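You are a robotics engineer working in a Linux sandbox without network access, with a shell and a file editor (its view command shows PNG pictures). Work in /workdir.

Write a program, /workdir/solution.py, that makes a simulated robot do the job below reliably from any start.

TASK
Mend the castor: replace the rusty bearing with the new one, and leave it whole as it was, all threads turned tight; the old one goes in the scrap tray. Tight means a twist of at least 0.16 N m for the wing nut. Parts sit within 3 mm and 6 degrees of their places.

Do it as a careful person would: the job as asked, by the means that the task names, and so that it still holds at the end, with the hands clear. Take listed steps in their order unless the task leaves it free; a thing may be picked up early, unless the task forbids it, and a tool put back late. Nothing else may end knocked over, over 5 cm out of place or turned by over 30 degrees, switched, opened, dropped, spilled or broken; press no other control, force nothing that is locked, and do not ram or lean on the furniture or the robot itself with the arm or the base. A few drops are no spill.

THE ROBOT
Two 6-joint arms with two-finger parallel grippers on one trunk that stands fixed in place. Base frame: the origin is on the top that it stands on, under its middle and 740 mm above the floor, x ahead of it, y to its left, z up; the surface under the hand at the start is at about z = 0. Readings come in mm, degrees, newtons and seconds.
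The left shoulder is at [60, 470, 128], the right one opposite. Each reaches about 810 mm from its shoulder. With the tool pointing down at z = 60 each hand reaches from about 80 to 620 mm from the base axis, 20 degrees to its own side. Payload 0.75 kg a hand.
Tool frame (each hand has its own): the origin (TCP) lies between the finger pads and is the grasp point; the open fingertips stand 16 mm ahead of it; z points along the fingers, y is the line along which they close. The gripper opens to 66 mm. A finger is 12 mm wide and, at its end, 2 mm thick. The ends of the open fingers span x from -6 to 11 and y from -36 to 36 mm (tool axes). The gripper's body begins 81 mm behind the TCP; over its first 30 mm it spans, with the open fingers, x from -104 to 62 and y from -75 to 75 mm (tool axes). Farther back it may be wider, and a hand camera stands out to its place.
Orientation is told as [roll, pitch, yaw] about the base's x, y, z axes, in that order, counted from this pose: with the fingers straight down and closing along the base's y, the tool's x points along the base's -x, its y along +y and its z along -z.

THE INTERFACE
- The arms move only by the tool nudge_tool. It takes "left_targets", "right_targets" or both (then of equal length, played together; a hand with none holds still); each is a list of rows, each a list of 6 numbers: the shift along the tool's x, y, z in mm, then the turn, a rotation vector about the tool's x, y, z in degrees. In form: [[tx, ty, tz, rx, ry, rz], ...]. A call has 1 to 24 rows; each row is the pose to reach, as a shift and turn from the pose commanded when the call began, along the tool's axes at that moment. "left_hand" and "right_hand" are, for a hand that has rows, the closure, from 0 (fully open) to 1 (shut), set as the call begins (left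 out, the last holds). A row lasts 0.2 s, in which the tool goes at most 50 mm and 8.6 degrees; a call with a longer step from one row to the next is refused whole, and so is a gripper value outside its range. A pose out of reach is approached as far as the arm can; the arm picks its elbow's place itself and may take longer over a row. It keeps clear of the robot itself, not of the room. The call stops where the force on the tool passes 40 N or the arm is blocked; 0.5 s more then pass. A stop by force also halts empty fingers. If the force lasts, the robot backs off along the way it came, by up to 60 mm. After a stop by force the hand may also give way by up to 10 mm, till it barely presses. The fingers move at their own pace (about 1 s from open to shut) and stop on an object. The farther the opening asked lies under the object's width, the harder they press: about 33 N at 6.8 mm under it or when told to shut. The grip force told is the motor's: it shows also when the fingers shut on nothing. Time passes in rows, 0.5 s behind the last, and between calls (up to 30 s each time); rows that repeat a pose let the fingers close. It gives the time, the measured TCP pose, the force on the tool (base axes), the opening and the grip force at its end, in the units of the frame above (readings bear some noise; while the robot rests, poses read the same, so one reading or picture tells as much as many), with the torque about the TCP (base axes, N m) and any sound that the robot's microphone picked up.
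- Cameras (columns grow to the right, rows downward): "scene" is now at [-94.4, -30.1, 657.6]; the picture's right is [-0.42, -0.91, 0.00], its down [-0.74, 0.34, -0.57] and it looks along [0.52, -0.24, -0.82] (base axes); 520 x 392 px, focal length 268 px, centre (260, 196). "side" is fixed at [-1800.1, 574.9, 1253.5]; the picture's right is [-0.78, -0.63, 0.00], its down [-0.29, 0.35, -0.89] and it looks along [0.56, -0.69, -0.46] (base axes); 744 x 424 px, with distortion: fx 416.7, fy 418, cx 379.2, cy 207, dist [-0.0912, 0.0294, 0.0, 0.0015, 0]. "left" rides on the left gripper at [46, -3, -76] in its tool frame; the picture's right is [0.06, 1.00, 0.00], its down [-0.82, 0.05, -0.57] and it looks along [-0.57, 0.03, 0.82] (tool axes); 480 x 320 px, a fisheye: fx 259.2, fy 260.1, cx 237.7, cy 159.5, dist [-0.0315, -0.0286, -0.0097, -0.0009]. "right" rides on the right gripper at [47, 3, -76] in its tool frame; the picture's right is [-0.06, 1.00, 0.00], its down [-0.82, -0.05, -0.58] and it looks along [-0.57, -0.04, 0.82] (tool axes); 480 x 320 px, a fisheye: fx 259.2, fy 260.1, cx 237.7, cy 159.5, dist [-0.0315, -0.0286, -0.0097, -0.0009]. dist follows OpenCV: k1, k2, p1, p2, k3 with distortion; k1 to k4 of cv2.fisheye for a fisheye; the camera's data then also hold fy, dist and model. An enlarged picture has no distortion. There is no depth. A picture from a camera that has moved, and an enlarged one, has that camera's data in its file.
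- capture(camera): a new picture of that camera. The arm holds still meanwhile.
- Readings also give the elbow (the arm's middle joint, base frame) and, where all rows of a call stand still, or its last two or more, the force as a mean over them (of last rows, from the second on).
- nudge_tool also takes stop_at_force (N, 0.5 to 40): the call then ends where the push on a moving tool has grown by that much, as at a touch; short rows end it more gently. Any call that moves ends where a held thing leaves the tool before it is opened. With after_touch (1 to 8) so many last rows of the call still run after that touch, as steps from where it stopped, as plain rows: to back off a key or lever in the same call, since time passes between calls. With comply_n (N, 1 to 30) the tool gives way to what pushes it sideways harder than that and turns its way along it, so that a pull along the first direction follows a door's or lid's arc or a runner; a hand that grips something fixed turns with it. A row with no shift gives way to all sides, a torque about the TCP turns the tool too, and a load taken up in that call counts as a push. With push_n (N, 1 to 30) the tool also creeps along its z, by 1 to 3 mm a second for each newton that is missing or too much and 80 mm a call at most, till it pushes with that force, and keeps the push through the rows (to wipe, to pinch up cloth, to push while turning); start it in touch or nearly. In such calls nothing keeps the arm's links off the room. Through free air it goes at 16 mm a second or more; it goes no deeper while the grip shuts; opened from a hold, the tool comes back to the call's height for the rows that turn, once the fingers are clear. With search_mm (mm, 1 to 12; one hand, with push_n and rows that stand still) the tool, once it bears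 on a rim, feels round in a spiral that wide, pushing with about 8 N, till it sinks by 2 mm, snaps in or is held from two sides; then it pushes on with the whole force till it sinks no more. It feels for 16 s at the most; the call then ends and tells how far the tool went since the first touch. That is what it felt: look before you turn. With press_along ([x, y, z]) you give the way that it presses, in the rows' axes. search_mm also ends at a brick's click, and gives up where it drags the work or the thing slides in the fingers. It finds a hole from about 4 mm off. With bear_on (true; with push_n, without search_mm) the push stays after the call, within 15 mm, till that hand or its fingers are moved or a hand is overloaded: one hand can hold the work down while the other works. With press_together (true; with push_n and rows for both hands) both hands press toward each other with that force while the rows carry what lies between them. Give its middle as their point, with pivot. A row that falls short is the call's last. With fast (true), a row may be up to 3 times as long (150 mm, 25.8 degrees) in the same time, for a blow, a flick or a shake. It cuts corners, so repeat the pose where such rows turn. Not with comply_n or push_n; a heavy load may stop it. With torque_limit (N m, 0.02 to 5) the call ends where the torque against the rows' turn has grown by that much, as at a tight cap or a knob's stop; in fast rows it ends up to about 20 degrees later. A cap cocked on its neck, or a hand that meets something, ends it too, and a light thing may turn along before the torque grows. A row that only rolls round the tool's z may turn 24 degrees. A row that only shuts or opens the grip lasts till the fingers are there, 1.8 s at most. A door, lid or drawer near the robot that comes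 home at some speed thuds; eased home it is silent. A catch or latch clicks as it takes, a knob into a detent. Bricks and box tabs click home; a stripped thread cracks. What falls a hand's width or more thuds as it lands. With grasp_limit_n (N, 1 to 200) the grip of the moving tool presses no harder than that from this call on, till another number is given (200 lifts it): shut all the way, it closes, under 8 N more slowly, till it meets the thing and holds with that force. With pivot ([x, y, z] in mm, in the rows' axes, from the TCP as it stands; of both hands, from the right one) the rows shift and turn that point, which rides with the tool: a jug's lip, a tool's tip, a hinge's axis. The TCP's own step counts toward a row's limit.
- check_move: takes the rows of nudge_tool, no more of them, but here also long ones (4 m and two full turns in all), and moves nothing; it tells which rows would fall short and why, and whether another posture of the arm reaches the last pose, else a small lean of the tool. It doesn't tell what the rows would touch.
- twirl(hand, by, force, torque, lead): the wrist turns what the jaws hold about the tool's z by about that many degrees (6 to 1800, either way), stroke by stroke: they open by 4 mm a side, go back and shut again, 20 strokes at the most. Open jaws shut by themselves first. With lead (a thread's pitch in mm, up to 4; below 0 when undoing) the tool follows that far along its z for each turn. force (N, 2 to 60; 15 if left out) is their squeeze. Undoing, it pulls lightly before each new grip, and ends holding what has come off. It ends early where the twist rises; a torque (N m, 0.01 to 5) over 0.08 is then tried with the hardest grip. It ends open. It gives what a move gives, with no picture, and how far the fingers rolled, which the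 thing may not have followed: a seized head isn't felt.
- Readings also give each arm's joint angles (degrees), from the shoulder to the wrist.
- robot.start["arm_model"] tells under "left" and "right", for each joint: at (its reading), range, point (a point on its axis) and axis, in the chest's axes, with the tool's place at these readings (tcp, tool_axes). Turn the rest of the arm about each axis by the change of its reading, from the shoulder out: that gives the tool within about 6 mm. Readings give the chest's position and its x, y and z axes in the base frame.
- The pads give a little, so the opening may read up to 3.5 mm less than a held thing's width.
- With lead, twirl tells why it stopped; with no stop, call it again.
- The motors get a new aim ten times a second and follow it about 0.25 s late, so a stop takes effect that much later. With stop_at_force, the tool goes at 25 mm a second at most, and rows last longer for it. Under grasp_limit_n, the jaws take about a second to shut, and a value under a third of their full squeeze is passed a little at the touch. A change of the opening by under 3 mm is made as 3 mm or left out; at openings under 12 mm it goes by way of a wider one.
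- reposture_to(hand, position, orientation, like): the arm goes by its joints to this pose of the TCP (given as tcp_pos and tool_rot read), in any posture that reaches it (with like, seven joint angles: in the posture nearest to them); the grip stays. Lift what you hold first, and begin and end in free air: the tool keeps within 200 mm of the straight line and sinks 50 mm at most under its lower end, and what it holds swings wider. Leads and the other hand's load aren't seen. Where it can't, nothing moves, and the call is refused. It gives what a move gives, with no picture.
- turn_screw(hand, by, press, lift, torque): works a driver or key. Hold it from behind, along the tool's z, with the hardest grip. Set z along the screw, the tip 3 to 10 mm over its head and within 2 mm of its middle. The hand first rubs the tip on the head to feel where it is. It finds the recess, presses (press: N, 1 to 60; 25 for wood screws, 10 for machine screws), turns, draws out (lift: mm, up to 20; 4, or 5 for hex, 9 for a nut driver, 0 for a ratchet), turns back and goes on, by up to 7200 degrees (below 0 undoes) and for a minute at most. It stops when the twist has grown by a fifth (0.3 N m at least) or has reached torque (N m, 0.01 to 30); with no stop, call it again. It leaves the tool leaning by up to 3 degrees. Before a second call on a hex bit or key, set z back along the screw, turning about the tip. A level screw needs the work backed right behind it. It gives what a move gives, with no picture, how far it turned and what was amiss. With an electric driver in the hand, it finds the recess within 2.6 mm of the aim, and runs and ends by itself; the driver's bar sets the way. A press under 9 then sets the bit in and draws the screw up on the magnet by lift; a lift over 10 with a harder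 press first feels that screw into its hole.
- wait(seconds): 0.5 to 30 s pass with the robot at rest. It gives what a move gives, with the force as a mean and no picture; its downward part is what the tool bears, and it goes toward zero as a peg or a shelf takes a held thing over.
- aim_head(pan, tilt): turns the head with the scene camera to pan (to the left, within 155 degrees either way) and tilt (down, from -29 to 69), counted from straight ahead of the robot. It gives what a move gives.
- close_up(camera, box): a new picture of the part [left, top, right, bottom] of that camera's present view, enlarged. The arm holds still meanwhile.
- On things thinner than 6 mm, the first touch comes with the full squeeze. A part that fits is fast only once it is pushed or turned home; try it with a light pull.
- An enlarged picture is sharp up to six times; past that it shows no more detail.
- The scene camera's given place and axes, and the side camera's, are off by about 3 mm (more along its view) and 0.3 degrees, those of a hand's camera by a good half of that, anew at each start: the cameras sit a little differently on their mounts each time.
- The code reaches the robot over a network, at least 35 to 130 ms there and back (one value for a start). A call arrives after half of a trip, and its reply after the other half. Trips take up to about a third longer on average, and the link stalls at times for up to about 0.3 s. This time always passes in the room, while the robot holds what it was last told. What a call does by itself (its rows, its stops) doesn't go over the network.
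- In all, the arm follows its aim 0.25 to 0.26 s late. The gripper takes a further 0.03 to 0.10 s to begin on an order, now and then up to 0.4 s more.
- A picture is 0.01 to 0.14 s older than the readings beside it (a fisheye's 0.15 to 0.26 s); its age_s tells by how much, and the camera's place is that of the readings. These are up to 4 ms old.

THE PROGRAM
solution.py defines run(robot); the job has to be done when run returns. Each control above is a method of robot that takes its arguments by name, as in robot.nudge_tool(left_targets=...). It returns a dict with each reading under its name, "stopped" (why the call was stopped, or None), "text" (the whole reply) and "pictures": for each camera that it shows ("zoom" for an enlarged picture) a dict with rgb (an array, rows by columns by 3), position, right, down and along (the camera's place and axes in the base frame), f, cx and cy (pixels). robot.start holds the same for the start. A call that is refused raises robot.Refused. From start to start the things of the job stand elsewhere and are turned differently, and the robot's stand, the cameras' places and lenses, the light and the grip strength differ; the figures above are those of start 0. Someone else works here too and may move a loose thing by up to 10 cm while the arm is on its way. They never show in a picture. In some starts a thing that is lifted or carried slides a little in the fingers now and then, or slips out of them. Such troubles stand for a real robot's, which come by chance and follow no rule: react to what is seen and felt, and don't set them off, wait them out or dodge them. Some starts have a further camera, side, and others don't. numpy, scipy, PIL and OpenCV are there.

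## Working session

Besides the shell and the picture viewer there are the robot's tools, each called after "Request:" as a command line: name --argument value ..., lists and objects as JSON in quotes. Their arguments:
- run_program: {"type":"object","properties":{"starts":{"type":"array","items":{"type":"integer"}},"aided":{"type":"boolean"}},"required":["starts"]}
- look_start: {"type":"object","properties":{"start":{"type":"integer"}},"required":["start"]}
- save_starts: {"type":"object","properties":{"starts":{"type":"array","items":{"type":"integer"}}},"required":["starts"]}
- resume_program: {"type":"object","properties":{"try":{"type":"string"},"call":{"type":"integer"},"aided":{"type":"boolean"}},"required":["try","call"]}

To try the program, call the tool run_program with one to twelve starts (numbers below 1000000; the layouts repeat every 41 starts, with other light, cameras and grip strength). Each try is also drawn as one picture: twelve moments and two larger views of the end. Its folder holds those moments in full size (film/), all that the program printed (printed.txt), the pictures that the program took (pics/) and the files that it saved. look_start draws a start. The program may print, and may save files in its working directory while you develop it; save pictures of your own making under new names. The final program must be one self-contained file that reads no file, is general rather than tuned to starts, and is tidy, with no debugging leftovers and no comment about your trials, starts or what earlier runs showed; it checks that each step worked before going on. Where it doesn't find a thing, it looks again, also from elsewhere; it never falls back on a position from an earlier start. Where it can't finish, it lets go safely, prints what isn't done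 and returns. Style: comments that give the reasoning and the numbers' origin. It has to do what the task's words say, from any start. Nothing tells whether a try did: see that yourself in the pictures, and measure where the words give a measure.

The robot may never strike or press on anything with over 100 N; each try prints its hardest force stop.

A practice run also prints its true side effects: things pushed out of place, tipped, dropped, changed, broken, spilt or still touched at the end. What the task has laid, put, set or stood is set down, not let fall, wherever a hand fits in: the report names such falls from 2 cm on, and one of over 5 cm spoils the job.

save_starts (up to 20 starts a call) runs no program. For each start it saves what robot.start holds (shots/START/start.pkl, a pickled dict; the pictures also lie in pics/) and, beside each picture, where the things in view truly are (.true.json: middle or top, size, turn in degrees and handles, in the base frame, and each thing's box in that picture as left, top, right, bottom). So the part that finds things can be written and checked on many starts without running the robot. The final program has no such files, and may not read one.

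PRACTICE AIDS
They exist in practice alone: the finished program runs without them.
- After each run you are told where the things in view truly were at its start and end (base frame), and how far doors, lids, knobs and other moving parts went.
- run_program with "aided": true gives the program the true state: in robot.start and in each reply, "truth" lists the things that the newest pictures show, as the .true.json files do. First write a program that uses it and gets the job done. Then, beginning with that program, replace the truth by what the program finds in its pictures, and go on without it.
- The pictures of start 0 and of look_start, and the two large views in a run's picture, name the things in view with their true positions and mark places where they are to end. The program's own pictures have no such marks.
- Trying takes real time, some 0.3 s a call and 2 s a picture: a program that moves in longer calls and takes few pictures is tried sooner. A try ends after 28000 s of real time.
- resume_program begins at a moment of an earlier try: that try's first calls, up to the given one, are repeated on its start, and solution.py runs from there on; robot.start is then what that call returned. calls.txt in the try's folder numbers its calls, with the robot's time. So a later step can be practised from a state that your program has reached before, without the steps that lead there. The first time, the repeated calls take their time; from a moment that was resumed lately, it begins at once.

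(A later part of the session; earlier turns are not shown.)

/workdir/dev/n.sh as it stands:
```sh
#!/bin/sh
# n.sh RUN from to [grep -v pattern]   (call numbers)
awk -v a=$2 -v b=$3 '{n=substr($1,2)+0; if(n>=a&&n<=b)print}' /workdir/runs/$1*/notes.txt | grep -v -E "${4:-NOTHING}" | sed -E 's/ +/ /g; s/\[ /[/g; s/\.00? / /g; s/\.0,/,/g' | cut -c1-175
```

```bash
cd /workdir; grep -E "STEP|MISHAP" runs/052_start10/notes.txt | cut -c1-130 | sed -n '1,22p'; n=$(grep -E "STEP wing nut lying" runs/052_start10/notes.txt | head -1 | sed -E 's/^\[([0-9]+)\].*/\1/'); dev/n.sh 052_start10 $n $((n+34)) 'trim|shift' | cut -c1-175 | head -70
```

```text
[413] == STEP new bearing held -> on the castor t 640 cpu 0
[437] == STEP new bearing stem -> on the castor t 694 cpu 2
[459] == STEP top race lying -> on the castor t 736 cpu 3
[473] == STEP top race held -> on the castor t 758 cpu 3
[502] == STEP dust cover lying -> on the castor t 800 cpu 4
[512] == STEP dust cover held -> on the castor t 815 cpu 5
[536] == STEP steel sleeve lying -> on the castor t 849 cpu 6
[539] !! MISHAP the steel sleeve has been moved spot_lying<pick_up<advance<persist
[539] == STEP steel sleeve lying -> on the castor t 855 cpu 6
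[551] == STEP steel sleeve held -> on the castor t 870 cpu 7
[566] == STEP red bumper lying -> on the castor t 894 cpu 8
[579] == STEP red bumper held -> on the castor t 913 cpu 8
[610] == STEP thick washer lying -> on the castor t 954 cpu 10
[623] == STEP thick washer held -> on the castor t 973 cpu 10
[648] == STEP wing nut lying -> on the castor t 1007 cpu 12
[659] !! MISHAP the wing nut has left the fingers line<pick_up<advance<persist
[660] == STEP wing nut lost -> on the castor t 1026 cpu 12
[715] !! MISHAP the wing nut isn't on the stem gauge<find_again<advance<persist
[716] == STEP wing nut lost -> on the castor t 1119 cpu 33
[767] !! MISHAP the wing nut isn't on the stem gauge<find_again<advance<persist
[768] == STEP wing nut lost -> on the castor t 1207 cpu 56
[816] !! MISHAP the wing nut isn't on the stem gauge<find_again<advance<persist
[648] fit 41 sight<gauge Turned q 0.87 moved [0.3 0.1 -0.1 -0.2 -0.1 -0. ] p [355.6 69.8 -0.1] tilt 0.2
[648] fit 41 gauge<let_go thick washer q 0.91 moved [-0.2 0. -0.5 -0. 0. 0. ] p [354.9 70.2 186.5] tilt 0 TRUE [349, 70, 190.0] 187 -93 0
[648] colour left thick washer True 0.19 0.17 4.43 share 1.00
[648] fit 41 sight<gauge Turned q 0.88 moved [-0. 0. -0.1 -0.1 -0.1 0. ] p [355.3 69.9 -0.1] tilt 0.1
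[648] == STEP wing nut lying -> on the castor t 1007 cpu 12
[649] l swing<travel 8 tip [299.7 142.2 229.4] F [6. -8. 4.] Tz 0.06 gap 66 j7 0 
[650] l swing<travel 13 tip [346.2 211.3 64.9] F [0. -1. 4.] Tz 0.01 gap 66 j7 -2 
[651] fit 42 spot_lying<pick_up wing nut q 0.75 moved [-0.4 -0.1 0. -0.2 -0.8 0.2] p [349.7 210.4 0. ] tilt 0.8 yaw 139 TRUE [346, 211, 12.0] 0 -45 0
[651] colour left wing nut True 0.17 0.14 4.68 share 1.00
[652] l line<reach 6 tip [348.2 212.7 31.2] F [2. -1. 5.] Tz -0.06 gap 66 j7 -1 
[653] fit 43 pick_up<advance wing nut q 0.69 moved [0.7 0.2 0.6 -0.1 -0.3 -0.2] p [350.7 210.8 0.6] tilt 0.3 yaw 138 TRUE [346, 211, 12.0] 0 -45 0
[657] l line<reach 4 tip [347. 212.4 6.6] F [2. -1. 4.] Tz -0.13 gap 66 j7 -1 
[658] l take<pick_up 1 tip [347. 212.7 5.1] F [4. -3. 3.] Tz -0.16 gap 22.10 j7 -1 
[659] STOP stopped in row 6 (left hand): the held thing left the tool; the commanded pose is now the measured one
[659] !! MISHAP the wing nut has left the fingers line<pick_up<advance<persist
[659] l line<pick_up 6 tip [348.2 213.8 64.4] F [5. -5. 2.] Tz 0.03 gap 0 j7 0 
[660] l open<withdraw 1 tip [347.3 214.7 64.6] F [1. -1. -0.] Tz 0.01 gap 66 j7 0 
[660] == STEP wing nut lost -> on the castor t 1026 cpu 12
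[661] l swing<travel 17 tip [237.4 377.3 304.9] F [-0. 0. -5.] Tz -0.03 gap 66 j7 -2 
[664] fit 45 find_tray<take_stock Box q 0.68 moved [-0.2 -1.4 -0. -0. 0. 0. ] p [310.6 -159.4 -0. ] tilt 0 yaw -74
[665] fit 46 identify<search_view wing nut q 0.24 moved [3.3 2.6 0.5 -0.2 0.6 -1.1] p [298.1 185.1 0.5] tilt 0.7 yaw -1 TRUE [293, 184, 10.0] -7 -54 133
[665] fit 46 identify<search_view wing nut q 0.19 moved [6.6 4.5 1.4 0.4 -0.1 -4.7] p [301.6 187.1 1.4] tilt 0.4 yaw 40 TRUE [293, 184, 10.0] -7 -54 133
[665] fit 46 identify<search_view wing nut q 0.21 moved [6.5 5.3 1.3 -0.4 -0.3 -20.8] p [301.6 187.7 1.3] tilt 0.8 yaw 69 TRUE [293, 184, 10.0] -7 -54 133
[665] fit 46 identify<search_view wing nut q 0.19 moved [6.6 4.4 1.3 0.2 0.2 2.5] p [301.6 187. 1.3] tilt 0.3 yaw 137 TRUE [293, 184, 10.0] -7 -54 133
[665] fit 46 identify<search_view wing nut q 0.24 moved [0. 0. -0. -0.2 0.2 0.2] p [298.1 185.1 0.5] tilt 0.9 yaw -1 TRUE [293, 184, 10.0] -7 -54 133
[666] l swing<travel 18 tip [460.5 242. 214.2] F [-11. 5. -6.] Tz 0.11 gap 66 j7 -64 
[667] fit 47 hand_views<take_stock Box q 0.74 moved [8.1 -5.1 2.9 0.1 -0.6 0.2] p [364. 65.3 2.9] tilt 0.6 yaw -90
[668] fit 48 identify<search_view wing nut q 0 moved [0. 0. 0. 0. 0. 0.] p [15. 362.5 0. ] tilt 0 yaw 0 TRUE [293, 184, 10.0] -7 -54 133
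[668] fit 48 identify<search_view wing nut q 0 moved [0. 0. 0. 0. 0. 0.] p [15. 362.5 0. ] tilt 0 yaw 45 TRUE [293, 184, 10.0] -7 -54 133
[668] fit 48 identify<search_view wing nut q 0 moved [0. 0. 0. 0. 0. 0.] p [15. 362.5 0. ] tilt 0 yaw 90 TRUE [293, 184, 10.0] -7 -54 133
[668] fit 48 identify<search_view wing nut q 0 moved [0. 0. 0. 0. 0. 0.] p [15. 362.5 0. ] tilt 0 yaw 135 TRUE [293, 184, 10.0] -7 -54 133
[668] fit 48 identify<search_view wing nut q 0 moved [0. 0. 0. 0. 0. 0.] p [15. 362.5 0. ] tilt 0 yaw 0 TRUE [293, 184, 10.0] -7 -54 133
[669] fit 49 identify<search_view wing nut q 0 moved [-0.2 0.1 0.1 0. 0. 0.2] p [97.3 292.6 0.1] tilt 0 yaw 0 TRUE [293, 184, 10.0] -7 -54 133
[669] fit 49 identify<search_view wing nut q 0 moved [-0.3 -0.2 0.1 0. -0. 0.1] p [97.2 292.3 0.1] tilt 0 yaw 45 TRUE [293, 184, 10.0] -7 -54 133
[669] fit 49 identify<search_view wing nut q 0 moved [0.3 -0.6 -0.1 0. 0. 0.6] p [97.8 291.9 -0.1] tilt 0 yaw 91 TRUE [293, 184, 10.0] -7 -54 133
[669] fit 49 identify<search_view wing nut q 0 moved [0.5 -0.3 -0.1 0. 0. 0.3] p [98. 292.2 -0.1] tilt 0 yaw 135 TRUE [293, 184, 10.0] -7 -54 133
[669] fit 49 identify<search_view wing nut q 0 moved [-0. -0. 0. 0. 0. -0.] p [97.2 292.6 0.1] tilt 0 yaw 0 TRUE [293, 184, 10.0] -7 -54 133
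[670] fit 50 identify<search_view wing nut q 0 moved [-0. -0.4 0. -0. -0. -0.1] p [65. 272.1 0. ] tilt 0 yaw -0 TRUE [293, 184, 10.0] -7 -54 133
[670] fit 50 identify<search_view wing nut q 0 moved [0.2 0.3 -0.1 0. 0. 0.1] p [65.2 272.8 -0.1] tilt 0.1 yaw 45 TRUE [293, 184, 10.0] -7 -54 133
[670] fit 50 identify<search_view wing nut q 0 moved [0.9 -1.5 -0.2 0.1 0. 1.2] p [65.9 271. -0.2] tilt 0.1 yaw 91 TRUE [293, 184, 10.0] -7 -54 133
[670] fit 50 identify<search_view wing nut q 0 moved [-0.3 -1. 0.1 0. 0. -0.7] p [64.7 271.5 0.1] tilt 0 yaw 134 TRUE [293, 184, 10.0] -7 -54 133
[670] fit 50 identify<search_view wing nut q 0 moved [-0. -0. 0. -0. -0. 0.] p [65. 272.1 0. ] tilt 0 yaw -0 TRUE [293, 184, 10.0] -7 -54 133
[671] fit 51 identify<search_view wing nut q 0.24 moved [3.4 1.2 0.3 0.2 0. 4.3] p [298.3 186.3 0.3] tilt 0.4 yaw 4 TRUE [293, 184, 10.0] -7 -54 133
[671] fit 51 identify<search_view wing nut q 0.21 moved [0.6 2.8 -0.5 0. 0.3 0. ] p [295.5 187.8 -0.5] tilt 0.4 yaw 45 TRUE [293, 184, 10.0] -7 -54 133
[671] fit 51 identify<search_view wing nut q 0.29 moved [1. -2.3 -0.4 -0.2 -0.2 8.3] p [296.1 182.7 -0.4] tilt 0.3 yaw 98 TRUE [293, 184, 10.0] -7 -54 133
[671] fit 51 identify<search_view wing nut q 0.40 moved [2.6 1.4 0. -0.1 -0.7 -9.2] p [297.8 186.4 0. ] tilt 0.6 yaw 126 TRUE [293, 184, 10.0] -7 -54 133
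[671] fit 51 identify<search_view wing nut q 0.40 moved [0. 0.1 0.1 -0. -0.4 0.2] p [297.9 186.5 0.1] tilt 1 yaw 126 TRUE [293, 184, 10.0] -7 -54 133
[672] l swing<travel 11 tip [385.6 323.1 216.5] F [9. -3. 4.] Tz 0.04 gap 66 j7 -74 
[673] fit 52 hand_views<take_stock Box q 0.71 moved [10.3 -3.2 -0.5 0.7 1. 0.3] p [364. 68. -0.5] tilt 1.2 yaw -90
[674] fit 53 identify<search_view wing nut q 0.15 moved [-1.6 -0.8 0.6 -0.9 -0.1 6.9] p [13.4 349. 0.6] tilt 0.9 yaw 7 TRUE [293, 184, 10.0] -7 -54 133
[674] fit 53 identify<search_view wing nut q 0.05 moved [-4. -1.6 1.3 -0. -0. -2. ] p [11. 348.4 1.3] tilt 0.1 yaw 43 TRUE [293, 184, 10.0] -7 -54 133
[674] fit 53 identify<search_view wing nut q 0.02 moved [-2.4 0.2 0.8 0. -0. -0.2] p [12.6 350.2 0.8] tilt 0 yaw 90 TRUE [293, 184, 10.0] -7 -54 133
[674] fit 53 identify<search_view wing nut q 0.03 moved [-1.6 -0.8 0.5 0. 0. -0.1] p [13.4 349.2 0.5] tilt 0 yaw 135 TRUE [293, 184, 10.0] -7 -54 133
[674] fit 53 identify<search_view wing nut q 0.15 moved [-0. -0.1 0.1 -0.6 -0.1 0.3] p [13.4 348.8 0.7] tilt 1.5 yaw 7 TRUE [293, 184, 10.0] -7 -54 133
[675] fit 54 identify<search_view wing nut q 0.26 moved [1.5 -0.8 -0.1 -0.7 0.1 5.5] p [298.9 186.6 -0.1] tilt 0.7 yaw 5 TRUE [293, 184, 10.0] -7 -54 133
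[675] fit 54 identify<search_view wing nut q 0.23 moved [3.1 0.7 0. -0.3 0.2 -0.2] p [300.6 188.1 0. ] tilt 0.3 yaw 45 TRUE [293, 184, 10.0] -7 -54 133
[675] fit 54 identify<search_view wing nut q 0.20 moved [3. 0.4 -0.1 -0.2 -0.1 0.4] p [300.5 187.9 -0.1] tilt 0.1 yaw 90 TRUE [293, 184, 10.0] -7 -54 133
[675] fit 54 identify<search_view wing nut q 0.30 moved [3. 0.5 0.1 0. 0.1 -4.7] p [300.5 188. 0.1] tilt 0.1 yaw 130 TRUE [293, 184, 10.0] -7 -54 133
[675] fit 54 identify<search_view wing nut q 0.30 moved [0. 0.1 0.1 0. 0. -0. ] p [300.5 188.1 0.2] tilt 0.1 yaw 130 TRUE [293, 184, 10.0] -7 -54 133
[676] l swing<travel 18 tip [239.4 378.5 305.1] F [5. 1. 5.] Tz -0.15 gap 66 j7 -2 
[677] r swing<travel 4 tip [242.3 -375.4 301.8] F [-5. 0. -8.] Tz -0.10 gap 66 j7 0 
[678] r open<use 1 tip [242.4 -375.3 302. ] F [-4. 2. -6.] Tz -0.09 gap 66 j7 0 
[679] fit 55 calibrate<use Fingers q 0.99 moved [1.8 1.1 -4. -0. -0. 0. ] p [244.1 -374.3 313.4] tilt 165.7
[680] r swing<travel 16 tip [335.1 -129.9 207.5] F [-6. -9. -5.] Tz 0.04 gap 66 j7 -0 
[681] fit 56 hand_views<take_stock Box q 0.76 moved [-9.2 -7.2 -6.7 -1. -1. 1.4] p [347.3 61.6 -6.7] tilt 1.4 yaw -89
[682] fit 57 identify<search_view wing nut q 0 moved [0.2 -0.1 -0.1 -0. 0. 0.1] p [-19.8 112.4 -0.1] tilt 0.1 yaw 0 TRUE [293, 184, 10.0] -7 -54 133
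[682] fit 57 identify<search_view wing nut q 0 moved [-0.1 0.2 0.1 0. -0. 0.1] p [-20.1 112.7 0.1] tilt 0 yaw 45 TRUE [293, 184, 10.0] -7 -54 133
[682] fit 57 identify<search_view wing nut q 0 moved [-3. -10.2 -2.1 0.4 -0.3 -1.5] p [-23. 102.4 -2.1] tilt 0.5 yaw 89 TRUE [293, 184, 10.0] -7 -54 133
[682] fit 57 identify<search_view wing nut q 0 moved [0.2 0.2 -0. -0. 0. 0.9] p [-19.8 112.7 -0. ] tilt 0 yaw 136 TRUE [293, 184, 10.0] -7 -54 133
[682] fit 57 identify<search_view wing nut q 0 moved [0. -0. -0. -0. -0. 0.] p [-19.8 112.4 -0.1] tilt 0.1 yaw 0 TRUE [293, 184, 10.0] -7 -54 133
```

```bash
cd /workdir; ls; wc -l src/*.py; ls runs | tail -20; cat dev/mk.sh; cat dev/hooks.py
```

```text
dev
mont.py
pics
runs
shots
solution.py
src
start0
t1.py
  365 src/a_core.py
  110 src/b_parts.py
  303 src/c_arm.py
  145 src/d_room.py
  251 src/e_find.py
  599 src/f_job.py
 1773 total
039_start13
040_start13
041_start13
042_start13
043_start13
044_start13
045_start0
046_start0
047_start0
047_start10
047_start11
047_start31
048_start0
049_start10
049_start11
049_start30
049_start31
050_start11
051_start10
052_start10
#!/bin/sh
# mk.sh [RUN CALL] [extra.py]
cd /workdir; cat src/*.py dev/hooks.py dev/full.py > solution.py
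if [ -n "$2" ]; then echo "RESUME=('$1',$2)" >> solution.py; [ -n "$3" ] && cat dev/$3 >> solution.py; else echo "RESUME=None" >> solution.py; [ -n "$1" ] && cat dev/$1 >> solution.py; fi
python -c "import runpy; runpy.run_path('solution.py')['run']" && python -m pyflakes solution.py 2>/dev/null | head -5

import pickle,time,traceback,sys,glob,os
np.set_printoptions(precision=1,suppress=True,linewidth=170)
LOG=[]; TRUTH={}; NCALL=[0]; NOTES=[]
def note(*a): NOTES.append('[%d] '%NCALL[0]+' '.join(('%.2f'%x if isinstance(x,float) else str(x)) for x in a))
def callers(k=2,n=3):
    f=sys._getframe(k); o=[]
    while f and len(o)<n:
        if f.f_code.co_name[0] not in '<_' and f.f_code.co_name not in('look','picture','close_up','nudge','drive','play','find_pose','fit_on_stem'): o.append(f.f_code.co_name)
        f=f.f_back
    return '<'.join(o)
_call=Link.__call__
def _c(s,control,**k):
    o=_call(s,control,**k); NCALL[0]+=1
    for t in o.get('truth',[]): TRUTH[t['name']]=t
    if o.get('stopped'): note('STOP',o['stopped'])
    for l in o.get('text','').split('\n'):
        if 'sound' in l.lower() or 'hear' in l.lower(): note('SOUND',l[:150])
    return o
Link.__call__=_c
_nudge=Arm.nudge
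def _n(s,rows,gap=None,**k):
    try: return _nudge(s,rows,gap,**k)
    finally: note('   ',s.side[0],callers(2,2),len(rows),'tip',s.tip(),'F',s.reading('contact_force').round(0),'Tz',float(s.reading('ft_torque')[2]),'gap',s.gap(),'j7 %.0f'%s.reading('joint angles')[6],k.get('push_n',''))
Arm.nudge=_n
_pic=Link.picture
def _p(s,camera,box=None):
    v=_pic(s,camera,box)
    v.rec=dict(n=NCALL[0],camera=camera,rgb=cv2.imencode('.jpg',v.rgb,[1,96])[1],f=v.f,c=v.c,dist=v.dist,p0=v.p.copy(),R0=v.R.copy(),fits=[],tag=callers(2,2),hue=v.mat_hue,truth={k:dict(t) for k,t in TRUTH.items()},st={a:b for a,b in s.state.items() if a not in('arm_model','text','pictures','truth')})
    v.rec['i']=len(LOG); LOG.append(v.rec); return v
Link.picture=_p
_fit=Fit.__init__
def _f(s,view,shape,p,R,play,turn,pivot=(0,0,0)):
    _fit(s,view,shape,p,R,play,turn,pivot)
    part=[q for q in [OLD,NEW]+KEPT if q.shape is shape]; name=part[0].name if part else type(shape.solids[0][0] if hasattr(shape,'solids') else shape).__name__
    t=TRUTH.get(name)
    note('  fit',view.rec['i'] if hasattr(view,'rec') else '',callers(2,2),name,'q',float(s.quality),'moved',s.moved,'p',s.p,'tilt %.1f'%tilt_of(s.R[:,2]),*(('yaw %.0f'%bearing_of(s.R[:,0]),) if name in('wing nut','Box') else ()),*(('TRUE',t['centre'],t['foot_top_z'][0],t['yaw'],t['tilt']) if t else ()))
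    if hasattr(view,'rec'):
        view.rec.update(p=view.p.copy(),R=view.R.copy())
        view.rec['fits'].append(dict(name=name,p=s.p,R=s.R,p0=np.array(p,float),R0=R,vp=view.p.copy(),vR=view.R.copy(),quality=s.quality,moved=s.moved,pixels=getattr(s,'pixels',None),borne_out=getattr(s,'borne_out',None)))
Fit.__init__=_f
_cor=Arm.correct
def _k(s,view,fit,place,**k): _cor(s,view,fit,place,**k); note('  shift',s.side[0],s.shift,rotvec(s.skew))
Arm.correct=_k
_like=Scout.looks_like
def _l(view,part,fit):
    o=_like(view,part,fit); top=part.solids[0].outline[:,1].max(); P=fit.p+(circle(0.85*part.solids[0].outline[:,0].max(),36)+0.9*top*UP)@fit.R.T; P=P[view.shows(P)]
    if len(P): c=np.median(view.colour(P),0); note('  colour',view.camera,part.name,o,*map(float,c),'share',float(hue_is(view.colour(P),part.hue).mean()))
    return o
Scout.looks_like=staticmethod(_l)
def tag(t): LOG[-1]['tag']=t
def save():
    pickle.dump(LOG,open('log.pkl','wb')); open('notes.txt','w').write('\n'.join(NOTES)+'\n')
```

```bash
cd /workdir; cat src/a_core.py src/b_parts.py
```

```text
"""Mends the castor: takes it apart down to the rusty bearing, scraps that, and builds it up anew.

The head's camera tells where things lie. The arms' readings are millimetres and degrees off, so
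each grip and each threading is guided by the hand's own camera: the parts' outlines are fitted
to the picture's edges, and the readings are corrected by the result. Units: mm, degrees, N.
"""
import contextlib
import itertools

import cv2
import numpy as np
from scipy import ndimage
from scipy.spatial.transform import Rotation

UP = np.array([0.0, 0.0, 1.0])
FLAT = np.array([1.0, 1.0, 0.0])
LEVEL = np.eye(3)
DOWN = np.diag([-1.0, 1.0, -1.0])  # the tool's axes at roll = pitch = yaw = 0
norm = np.linalg.norm


class Mishap(Exception):
    """A step went otherwise than planned: look again, and try anew."""


class Impasse(Exception):
    """The job can't be finished."""


def unit(v):
    return np.asarray(v, float) / np.maximum(norm(v, axis=-1, keepdims=True), 1e-12)


def rot(x=0.0, y=0.0, z=0.0):
    """The matrix of a rotation vector in degrees."""
    return Rotation.from_rotvec([x, y, z], degrees=True).as_matrix()


def rotvec(R):
    return Rotation.from_matrix(R).as_rotvec(degrees=True)


def bearing_of(v):
    """The compass angle of a vector about the vertical, in degrees."""
    return np.degrees(np.arctan2(v[1], v[0]))


def toward(angle):
    return rot(z=angle)[:, 0]


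def circle(radius, count=12):
    return radius * np.array([toward(360 * i / count) for i in range(count)])


def wrap(angle, period=360.0):
    return (angle + period / 2) % period - period / 2


def tilt_of(axis):
    return np.degrees(np.arccos(np.clip(axis[2], -1, 1)))


def righting(axis):
    """The shortest rotation that makes a unit vector vertical."""
    return rot(*unit(np.cross(axis, UP)) * tilt_of(axis))


def tool_axes(heading, lean, spin=0.0):
    """Fingers down, their tips leaning toward `heading`; with no spin they close square to it."""
    return rot(z=heading) @ rot(y=-lean) @ DOWN @ rot(z=spin)


# ---------------------------------------------------------------------------------------------
# Pictures, and shapes fitted to their edges
# ---------------------------------------------------------------------------------------------

class View:
    """A picture with its camera, pinhole or fisheye."""

    def __init__(self, picture, camera, mat_hue):
        self.rgb, self.camera, self.mat_hue = np.asarray(picture["rgb"]), camera, mat_hue
        self.size = np.array(self.rgb.shape[1::-1])
        self.p = np.array(picture["position"], float)
        u, _, vt = np.linalg.svd(np.array([picture[k] for k in ("right", "down", "along")]).T)
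        self.R = u @ vt
        self.f = np.array([picture["f"], picture.get("fy", picture["f"])], float)
        self.c = np.array([picture["cx"], picture["cy"]]) - 0.5  # array indices are pixel centres
        self.dist = picture["dist"] if picture.get("model") == "fisheye" else None
        self.blockers = []  # shapes in the way, with their poses in the camera's frame
        self.gradients = {}

    def stretch(self, angle):
        return 1 + sum(k * angle ** (2 * i + 2) for i, k in enumerate(self.dist))

    def project(self, points):
        q = (np.asarray(points, float) - self.p) @ self.R
        if self.dist is None:
            return q[..., :2] / np.maximum(q[..., 2:], 1e-3) * self.f + self.c
        # The fisheye's polynomial holds to 1.2 rad, which lies beyond the picture's corners.
        angle = np.minimum(np.arctan2(norm(q[..., :2], axis=-1, keepdims=True), q[..., 2:]), 1.2)
        return unit(q[..., :2]) * angle * self.stretch(angle) * self.f + self.c

    def ray(self, pixels):
        m = (np.asarray(pixels, float) - self.c) / self.f
        radius = norm(m, axis=-1, keepdims=True)
        angle = np.arctan(radius)
        if self.dist is not None:
            for _ in range(12):
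                angle = np.minimum(radius / self.stretch(angle), 1.2)
        return np.concatenate([unit(m) * np.sin(angle), np.cos(angle)], -1) @ self.R.T

    def on_plane(self, pixels, z):
        ray = self.ray(pixels)
        return self.p + ray * (z - self.p[2]) / np.minimum(ray[..., 2:], -1e-3)

    def block(self, shape, p, R):
        self.blockers.append((shape, self.R.T @ (p - self.p), self.R.T @ R))

    def shows(self, points):
        pixels, sight = self.project(points), (points - self.p) @ self.R
        seen = ((pixels > 3) & (pixels < self.size - 4)).all(-1)
        for shape, p, R in self.blockers:
            # Only the stretch of each line of sight that passes the shape needs to be followed.
            near = unit(sight[seen]) * np.minimum(norm(sight[seen], axis=1, keepdims=True), norm(p) + 35)
            seen[seen] = ~shape.hides((near - p) @ R, -R.T @ p)
        return seen

    def colour(self, points):
        """Red and blue against green, in logarithms and counted from the mat's, and log brightness.

        The first two are a hue that stays the same in shadow and under any colour cast.
        """
        image = np.log(cv2.GaussianBlur(self.rgb.astype(np.float32), (0, 0), 1.0) + 6)
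        red, green, blue = np.moveaxis(sample(image, np.atleast_3d(self.project(points).T).T), -1, 0)
        colour = np.stack([red - green, blue - green, (red + green + blue) / 3], -1)
        return colour.reshape(np.shape(points)) - [*self.mat_hue, 0]

    def edge_strength(self, pixels, normals, offsets, blur):
        """For each edge point, how much of an edge along it there is at each offset across it."""
        if blur not in self.gradients:
            # The root evens out the contrast between dark and bright parts.
            image = np.sqrt(self.rgb.astype(np.float32) / 255 + 0.02)
            image = cv2.GaussianBlur(image, (0, 0), blur)
            self.gradients[blur] = [cv2.Sobel(image, -1, dx, 1 - dx, ksize=1) * blur / 2
                                    for dx in (1, 0)]
        nx, ny = normals[:, None, :1], normals[:, None, 1:]
        across = pixels[:, None] + normals[:, None] * np.asarray(offsets)[:, None]
        along = np.concatenate([ny, -nx], -1) * 1.5 * blur
        gx, gy = (sum(sample(g, across + k * along) for k in (-1, 0, 1)) / 3
                  for g in self.gradients[blur])
        return np.maximum(norm(gx * nx + gy * ny, axis=2) - 1.5 * norm(gx * ny - gy * nx, axis=2), 0)


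def sample(image, pixels):
    pixels = np.asarray(pixels, np.float32)
    return cv2.remap(image, pixels[..., 0], pixels[..., 1], cv2.INTER_LINEAR)


class Turned:
    """A solid of revolution about z; its outline runs anticlockwise in (radius, height)."""
    CELL = 0.2  # mm, of the raster that tells inside from outside
    STEP = 1.6  # mm between edge points

    def __init__(self, outline):
        self.outline = np.array(outline, float)
        self.floor = self.outline[:, 1].min() - 1
        corners = (self.outline - [0, self.floor]) / self.CELL
        corners[corners[:, 0] == 0, 0] = -10
        raster = np.zeros(corners.max(0)[::-1].astype(int) + 5, np.uint8)
        cv2.fillPoly(raster, [np.round(corners * 16).astype(np.int32)], 1, shift=4)
        # Shrunk by a cell, so that a solid doesn't hide its own visible edges.
        self.raster = cv2.erode(raster, np.ones((3, 3), np.uint8)).astype(bool)

    def section(self, radius, height):
        rows, columns = self.raster.shape
        return self.raster[np.clip(np.round((height - self.floor) / self.CELL), 0, rows - 1).astype(int),
                           np.minimum(np.round(radius / self.CELL), columns - 1).astype(int)]

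    def holds(self, points):
        return self.section(np.hypot(points[..., 0], points[..., 1]), points[..., 2])

    def edges(self, eye):
        """Points, tangents and weights of the contours and sharp rims that face the eye."""
        sides = np.roll(self.outline, -1, 0) - self.outline
        normals = unit(sides[:, ::-1] * [1, -1])
        eye_radius, eye_angle = max(np.hypot(*eye[:2]), 1e-6), np.arctan2(eye[1], eye[0])
        for i, (r, z) in enumerate(self.outline):
            if r > 0:
                t = np.linspace(0, 2 * np.pi, int(2 * np.pi * r / self.STEP), endpoint=False)
                before, after = (n[0] * (eye_radius * np.cos(t) - r) + n[1] * (eye[2] - z) > 0
                                 for n in (normals[i - 1], normals[i]))
                contour = (before != after) & (sides[i - 1] @ normals[i] > 0)
                keep = contour | (before & after & (normals[i - 1] @ normals[i] < 0.8))
                t = t[keep] + eye_angle
                # A rim between two visible faces is fainter and less sure than a contour.
                yield (np.c_[r * np.cos(t), r * np.sin(t), np.full(len(t), z)],
                       np.c_[-np.sin(t), np.cos(t), 0 * t], np.where(contour[keep], 1, 0.5))
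            count = int(norm(sides[i]) / self.STEP + 0.5)
            if normals[i, 0] > 1e-3 and count:
                cosine = (r - normals[i, 1] * (eye[2] - z) / normals[i, 0]) / eye_radius
                line = self.outline[i] + np.outer((np.arange(count) + 0.5) / count, sides[i])
                for sign in (1, -1) if abs(cosine) < 1 else ():
                    plane = np.array([toward(np.degrees(eye_angle + sign * np.arccos(cosine))), UP])
                    yield line @ plane, np.tile(unit(sides[i]) @ plane, (count, 1)), np.ones(count)


class Wings(Turned):
    """Two flat wings along x with that outline and thickness."""

    def __init__(self, outline, thickness):
        super().__init__(outline)
        self.half = thickness / 2

    def holds(self, points):
        return self.section(abs(points[..., 0]), points[..., 2]) & (abs(points[..., 1]) < self.half - 0.2)

    def edges(self, eye):
        for start, side in zip(self.outline, np.diff(self.outline, axis=0)):
            count = int(norm(side) / self.STEP + 1)
            line = start + np.outer((np.arange(count) + 0.5) / count, side)
            for plane in (np.array([[1.0, 0, 0], UP]), np.array([[-1.0, 0, 0], UP])):
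                for y in (-self.half, self.half):
                    yield (line @ plane + [0, y, 0], np.tile(unit(side) @ plane, (count, 1)),
                           np.full(count, 0.7))


class Box:
    """A block between two corners, perhaps with another one as a hollow in it."""

    def __init__(self, low, high, hollow=None):
        self.low, self.high, self.hollow = np.array(low, float), np.array(high, float), hollow

    def holds(self, points, skin=0.3):
        inside = ((points > self.low + skin) & (points < self.high - skin)).all(-1)
        return inside & ~self.hollow.holds(points, -skin) if self.hollow else inside

    def edges(self, eye):
        """The level edges, short of the corners, which may be rounded."""
        for axis, across in ((0, 1), (1, 0)):
            along = np.arange(self.low[axis] + 7, self.high[axis] - 7, 4.0)
            for side, level in itertools.product((self.low, self.high), repeat=2):
                points = np.outer(along, LEVEL[axis]) + side[across] * LEVEL[across] + level[2] * UP
                yield points, np.tile(LEVEL[axis], (len(along), 1)), np.ones(len(along))
        if self.hollow:
            yield from self.hollow.edges(eye)


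class Shape:
    """Solids, each with its offset from the shape's origin."""
    STRIDES = np.r_[np.arange(0.5, 10, 0.5), np.arange(10, 120, 1.2)]  # mm along a line of sight

    def __init__(self, solids=(), placed=()):
        self.solids = [(solid, np.zeros(3)) for solid in solids] + list(placed)

    def hides(self, points, eye):
        sight = points[:, None] + unit(eye - points)[:, None] * self.STRIDES[:, None]
        return np.any([solid.holds(sight - at).any(1) for solid, at in self.solids], 0)

    def edges(self, eye):
        pieces = [(points + at, tangents, weights) for solid, at in self.solids
                  for points, tangents, weights in solid.edges(eye - at)]
        points, tangents, weights = map(np.concatenate, zip(*pieces))
        seen = ~self.hides(points, eye)
        return points[seen], tangents[seen], weights[seen]


class Fit:
    """The pose (p, R) at which a shape's edges lie best on a picture's, near a first guess.

    `play` (mm) and `turn` (degrees, about `pivot`) tell how unsure that guess is along the
    base's axes. `quality` is the share of the visible edges that the picture bears out.
    """
    # A shape in its true pose has some 0.7 to 0.9, since steel mirrors the mat and so loses
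    # edges; chance gives up to about 0.45.
    GOOD, FAIR = 0.65, 0.52

    def __init__(self, view, shape, p, R, play, turn, pivot=(0, 0, 0)):
        self.view, self.shape, self.pivot = view, shape, np.array(pivot, float)
        self.p, self.R, self.moved, self.quality = np.array(p, float), R, np.zeros(6), 0.0
        self.prior = np.r_[np.broadcast_to(play, 3), np.broadcast_to(turn, 3)] + 1e-4
        spread, random = np.diag(self.prior), np.random.default_rng(0)
        for blur in (2.0, 1.4):
            if not self.linearise():
                return
            self.search(spread, blur, random)
            # What is left to find afterwards: half the first guess's spread, or some 3 pixels.
            known = np.diag(4 / self.prior ** 2) + self.J.T @ self.J / len(self.J) / 9
            spread = np.linalg.cholesky(np.linalg.inv(known))
        for reach in (4.0, 3.0, 2.5, 2.5):
            if not self.linearise():
                return
            self.refine(reach)

    def linearise(self):
        """Project the edges; J tells how far each moves across itself per mm and degree."""
        view = self.view
        points, tangents, weights = self.shape.edges(self.R.T @ (view.p - self.p))
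        points, tangents = points @ self.R.T + self.p, tangents @ self.R.T
        seen = view.shows(points)
        points, tangents, self.weights = points[seen], tangents[seen], weights[seen]
        self.pixels = view.project(points)
        self.normals = unit(view.project(points + 0.05 * tangents) - self.pixels)[:, ::-1] * [-1, 1]
        shift = np.stack([((view.project(points + 0.05 * axis) - self.pixels) * self.normals).sum(1)
                          for axis in np.eye(3)], 1) / 0.05
        self.J = np.c_[shift, np.radians(np.cross(points - self.p - self.R @ self.pivot, shift))]
        return len(points) >= 20

    def step(self, change):
        pivot = self.p + self.R @ self.pivot
        self.R = rot(*change[3:]) @ self.R
        self.p = pivot + change[:3] - self.R @ self.pivot
        self.moved += change

    def search(self, spread, blur, random):
        """Try random poses in ever smaller clouds round the best ones."""
        reach = int(np.clip(3 * norm(self.J @ spread, axis=1).max() + 4, 6, 90))
        strength = self.view.edge_strength(self.pixels, self.normals,
                                           np.arange(-reach, reach + 0.1, 0.5), blur)
        strength /= strength + 0.015  # about the picture's grain: any clear edge counts alike
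        strength -= 0.7 * ndimage.uniform_filter1d(strength, 41, axis=1, mode="nearest")  # clutter
        strength *= self.weights[:, None] / self.weights.sum()
        best = np.zeros((1, 6))
        for scale, count in ((1, 5000), (0.4, 2500), (0.2, 1500), (0.08, 1000)):
            cloud = random.normal(size=(count, 6)) @ spread.T * scale
            tried = np.vstack([best, best[random.integers(len(best), size=count)] + cloud])
            cells = np.clip(np.round((tried @ self.J.T + reach) * 2), 0, 4 * reach).astype(int)
            score = strength[np.arange(len(strength)), cells].sum(1)
            score -= 0.004 * (((self.moved + tried) / self.prior) ** 2).sum(1)
            best = tried[np.argsort(-score)[:max(3, int(60 * scale))]]
        self.step(best[0])

    def refine(self, reach):
        """Pull each point to the nearest clear edge within `reach` pixels, by robust least squares."""
        offsets = np.arange(-reach - 0.5, reach + 0.6, 0.5)
        strength = self.view.edge_strength(self.pixels, self.normals, offsets, 1.0)
        middle = strength[:, 1:-1]
        appeal = middle / (middle + 0.02) * np.exp(-0.85 * (offsets[1:-1] / reach) ** 2)
        appeal *= (middle >= strength[:, :-2]) & (middle > strength[:, 2:])
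        peak = appeal.argmax(1) + 1
        a, b, c = (strength[np.arange(len(peak)), peak + k] for k in (-1, 0, 1))
        clear = np.clip(b / 0.012 - 0.25, 0, 1) * (appeal.max(1) > 0)
        miss = np.where(clear > 0, offsets[peak] + 0.25 * (a - c) / np.minimum(a - 2 * b + c, -1e-9), 0)
        change = np.zeros(6)
        for _ in range(5):
            # Neighbouring points err alike, so all together count as 60 at most.
            w = self.weights * clear * min(1, 60 / len(miss)) / (1 + ((miss - self.J @ change) / 0.9) ** 2) ** 2
            change = np.linalg.solve(self.J.T @ (self.J * w[:, None]) + np.diag(self.prior ** -2),
                                     self.J.T @ (w * miss) - self.moved / self.prior ** 2)
        self.step(change)
        self.borne_out = (clear > 0.3) & (abs(miss - self.J @ change) < 1.5)
        self.quality = self.weights @ self.borne_out / self.weights.sum()


def find_pose(view, shape, p, R, play, turn, pivot=(0, 0, 0)):
    """A Fit; where the first guess proves too far off, one that is begun from a wider search."""
    best = Fit(view, shape, p, R, play, turn, pivot)
    for wider in (2, 4):
        if best.quality < Fit.GOOD:
            rough = Fit(view, shape, p, R, np.multiply(play, wider), np.multiply(turn, wider ** 0.7), pivot)
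            fine = Fit(view, shape, rough.p, rough.R, play, turn, pivot)
            best = fine if fine.quality > best.quality + 0.05 else best
    return best


# ---------------------------------------------------------------------------------------------
# The hand, the castor and its parts. Sizes are the gripper's data, or read off the pictures.
# ---------------------------------------------------------------------------------------------

TIP = np.array([3.7, 0.0, 15.0])  # the middle between the fingertips, in the tool frame
OPEN = 66.0


class Fingers:
    """The two V-shaped fingers at some opening, in the tool frame."""

    def __init__(self, gap):
        self.half = gap / 2

    @staticmethod
    def section(back):
        """So far behind the tips: half the width, and the inner and outer face beyond the gap."""
        return 5.5 + 0.38 * back, 0.1 * back - 0.7, 2 + 0.42 * back

    def holds(self, points):
        back, out = TIP[2] + 0.5 - points[..., 2], abs(points[..., 1]) - self.half
        width, inner, outer = self.section(back)
        return (back > 0) & (back < 70) & (abs(points[..., 0] - TIP[0]) < width) & (out > inner) & (out < outer)

    def edges(self, _eye):
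        """The three edges of each tip that the hand's camera sees against the background."""
        lines = ((-1.2, -0.2, [9.9, 0, 0]), (-1.2, -0.2, [-11.3, 3.1, -30]), (8.7, 1.3, [3.4, 8.5, -18]))
        points, tangents = zip(*((([x, self.half + y, TIP[2]] + np.multiply(way, t)) * side, unit(way) * side)
                                 for x, y, way in lines for t in np.linspace(0.08, 0.92, 12)
                                 for side in ([1, 1, 1], [1, -1, 1])))
        return np.array(points), np.array(tangents), np.ones(len(points))

    def hull(self):
        return np.array([[TIP[0] + x * width, side * (self.half + y), TIP[2] - back, 0]
                         for back in (0, 4, 9, 16, 25, 36, 50, 65, 80)
                         for width, *faces in [self.section(back)]
                         for x, y, side in itertools.product((-1, 0, 1), faces, (-1, 1))])


# Balls (x, y, z, radius) that outline the gripper: its rail, the bracket, the camera, the motor.
BODY = np.array([*itertools.product((-30, 0, 30), np.linspace(-75, 75, 9), (-81, -111), [0]),
                 *itertools.product((-104, -80, -55), (-25, 0, 25), (-100, -145), [0]),
                 (50, 0, -80, 18), (50, 0, -110, 18), (0, 0, -150, 40), (0, 0, -200, 40)])

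# Hues as View.colour gives them. Dark plastic has the hue of steel, at a third of its brightness.
HUES = {"mat": (0, 0), "blue": (0, 0.45), "orange": (0.85, -0.55), "red": (1.3, 0), "gold": (0.42, -0.6),
        "rust": (0.72, -0.12), "grey": (0.2, 0.12)}


def hue_is(colour, name):
    """Whether that is the nearest of the known hues."""
    nearest = norm(colour[..., None, :2] - np.array(list(HUES.values())), axis=-1).argmin(-1)
    return nearest == list(HUES).index(name)


def ring(outer, height, bore=7.1, mouth=7.5):
    return Turned([(bore, 0), (outer, 0), (outer, height), (mouth, height)])


class Part:
    """A loose part; heights count from its foot.

    seat: the foot's height on the castor; width: between the fingers; hold: the height of the
    fingertips on it, above any wider part below; squeeze: the grip, gentle on rubber and plastic.
    """

    def __init__(self, name, solids, hue, seat, width, hold, squeeze=200):
        self.name, self.solids, self.shape, self.hue = name, solids, Shape(solids), hue
        self.seat, self.width, self.hold, self.squeeze = seat, width, hold, squeeze
        self.radius, self.height = np.vstack([solid.outline for solid in solids]).max(0)
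        self.middle = UP * self.height / 2
        # The nut's hub is gripped on the tool's axis, so that the wrist can roll about it.
        self.winged = len(solids) > 1
        self.pinch = TIP * [not self.winged, 1, 1]

    def turn(self, tilt, spin):
        """How unsure its attitude is; a ring looks the same however it is spun."""
        return [tilt, tilt, spin * self.winged]

    def hull(self):
        rim = np.vstack([circle(self.radius), [0, 0, 0]])
        return np.vstack([rim, rim + self.height * UP])


OLD = Part("rusty bearing", [ring(26, 9)], "rust", seat=128, width=52, hold=2.5)
NEW = Part("new bearing", [ring(26, 9)], "gold", seat=128, width=52, hold=2.5)
RACE = Part("top race", [ring(28, 7.8)], "grey", seat=137, width=56, hold=1.5)
COVER = Part("dust cover", [Turned([(7, 0), (29, 0), (29, 6.9), (27.5, 8), (14, 12), (7.5, 11.8)])],
             "grey", seat=145, width=58, hold=2.0, squeeze=25)
SLEEVE = Part("steel sleeve", [ring(11, 30)], "grey", seat=157, width=22, hold=14.0)
BUMPER = Part("red bumper", [Turned([(12.5, 0), (25.5, 0), (27.3, 0.5), (28.5, 1.8), (29, 3.5), (29, 18.5),
                                     (28.5, 20.2), (27.3, 21.5), (25.5, 22), (16, 22), (12.2, 19.8)])],
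              "red", seat=157, width=58, hold=8.0, squeeze=15)
WASHER = Part("thick washer", [ring(18, 6, mouth=7.1)], "grey", seat=187, width=35, hold=0.0)
NUT = Part("wing nut", [Turned([(6.5, 0), (11.7, 0), (10, 14.5), (6.5, 14.5)]),
                        Wings([(11, 3), (20.5, 7.3), (22, 9), (25.3, 21.3), (23.3, 24), (17, 24), (10, 14.5)], 4.6)],
           "grey", seat=193.3, width=22, hold=6.0, squeeze=20)
KEPT = [RACE, COVER, SLEEVE, BUMPER, WASHER, NUT]  # in the order of the leaflet, from the bearing up

STEM_TOP = 212.3
THREAD_END = 204.2  # the nut's foot, where it leaves the thread
PITCH = 1.75  # M12
STEM = Turned([(0, 120), (24.5, 120), (24.3, 128), (5.95, 128), (5.95, 209.6), (4.9, STEM_TOP), (0, STEM_TOP)])
# The castor's frame has its origin on the table under the stem, and its x toward the wheel.
PLATE = Box((-54, -53, 0), (114, 53, 9))
FRAME = [Box((0, -34, 0), (68, 34, 35)), Box((-16, -17, 0), (84, 17, 110)),  # chocks, wheel
         Box((-26, -26, 0), (26, 26, 121)), Box((20, -31, 0), (52, 31, 100))]  # the fork's head, its legs
TRAY = Box((-55, -65, 0), (55, 65, 28), Box((-52, -62, 4), (52, 62, 28)))
```

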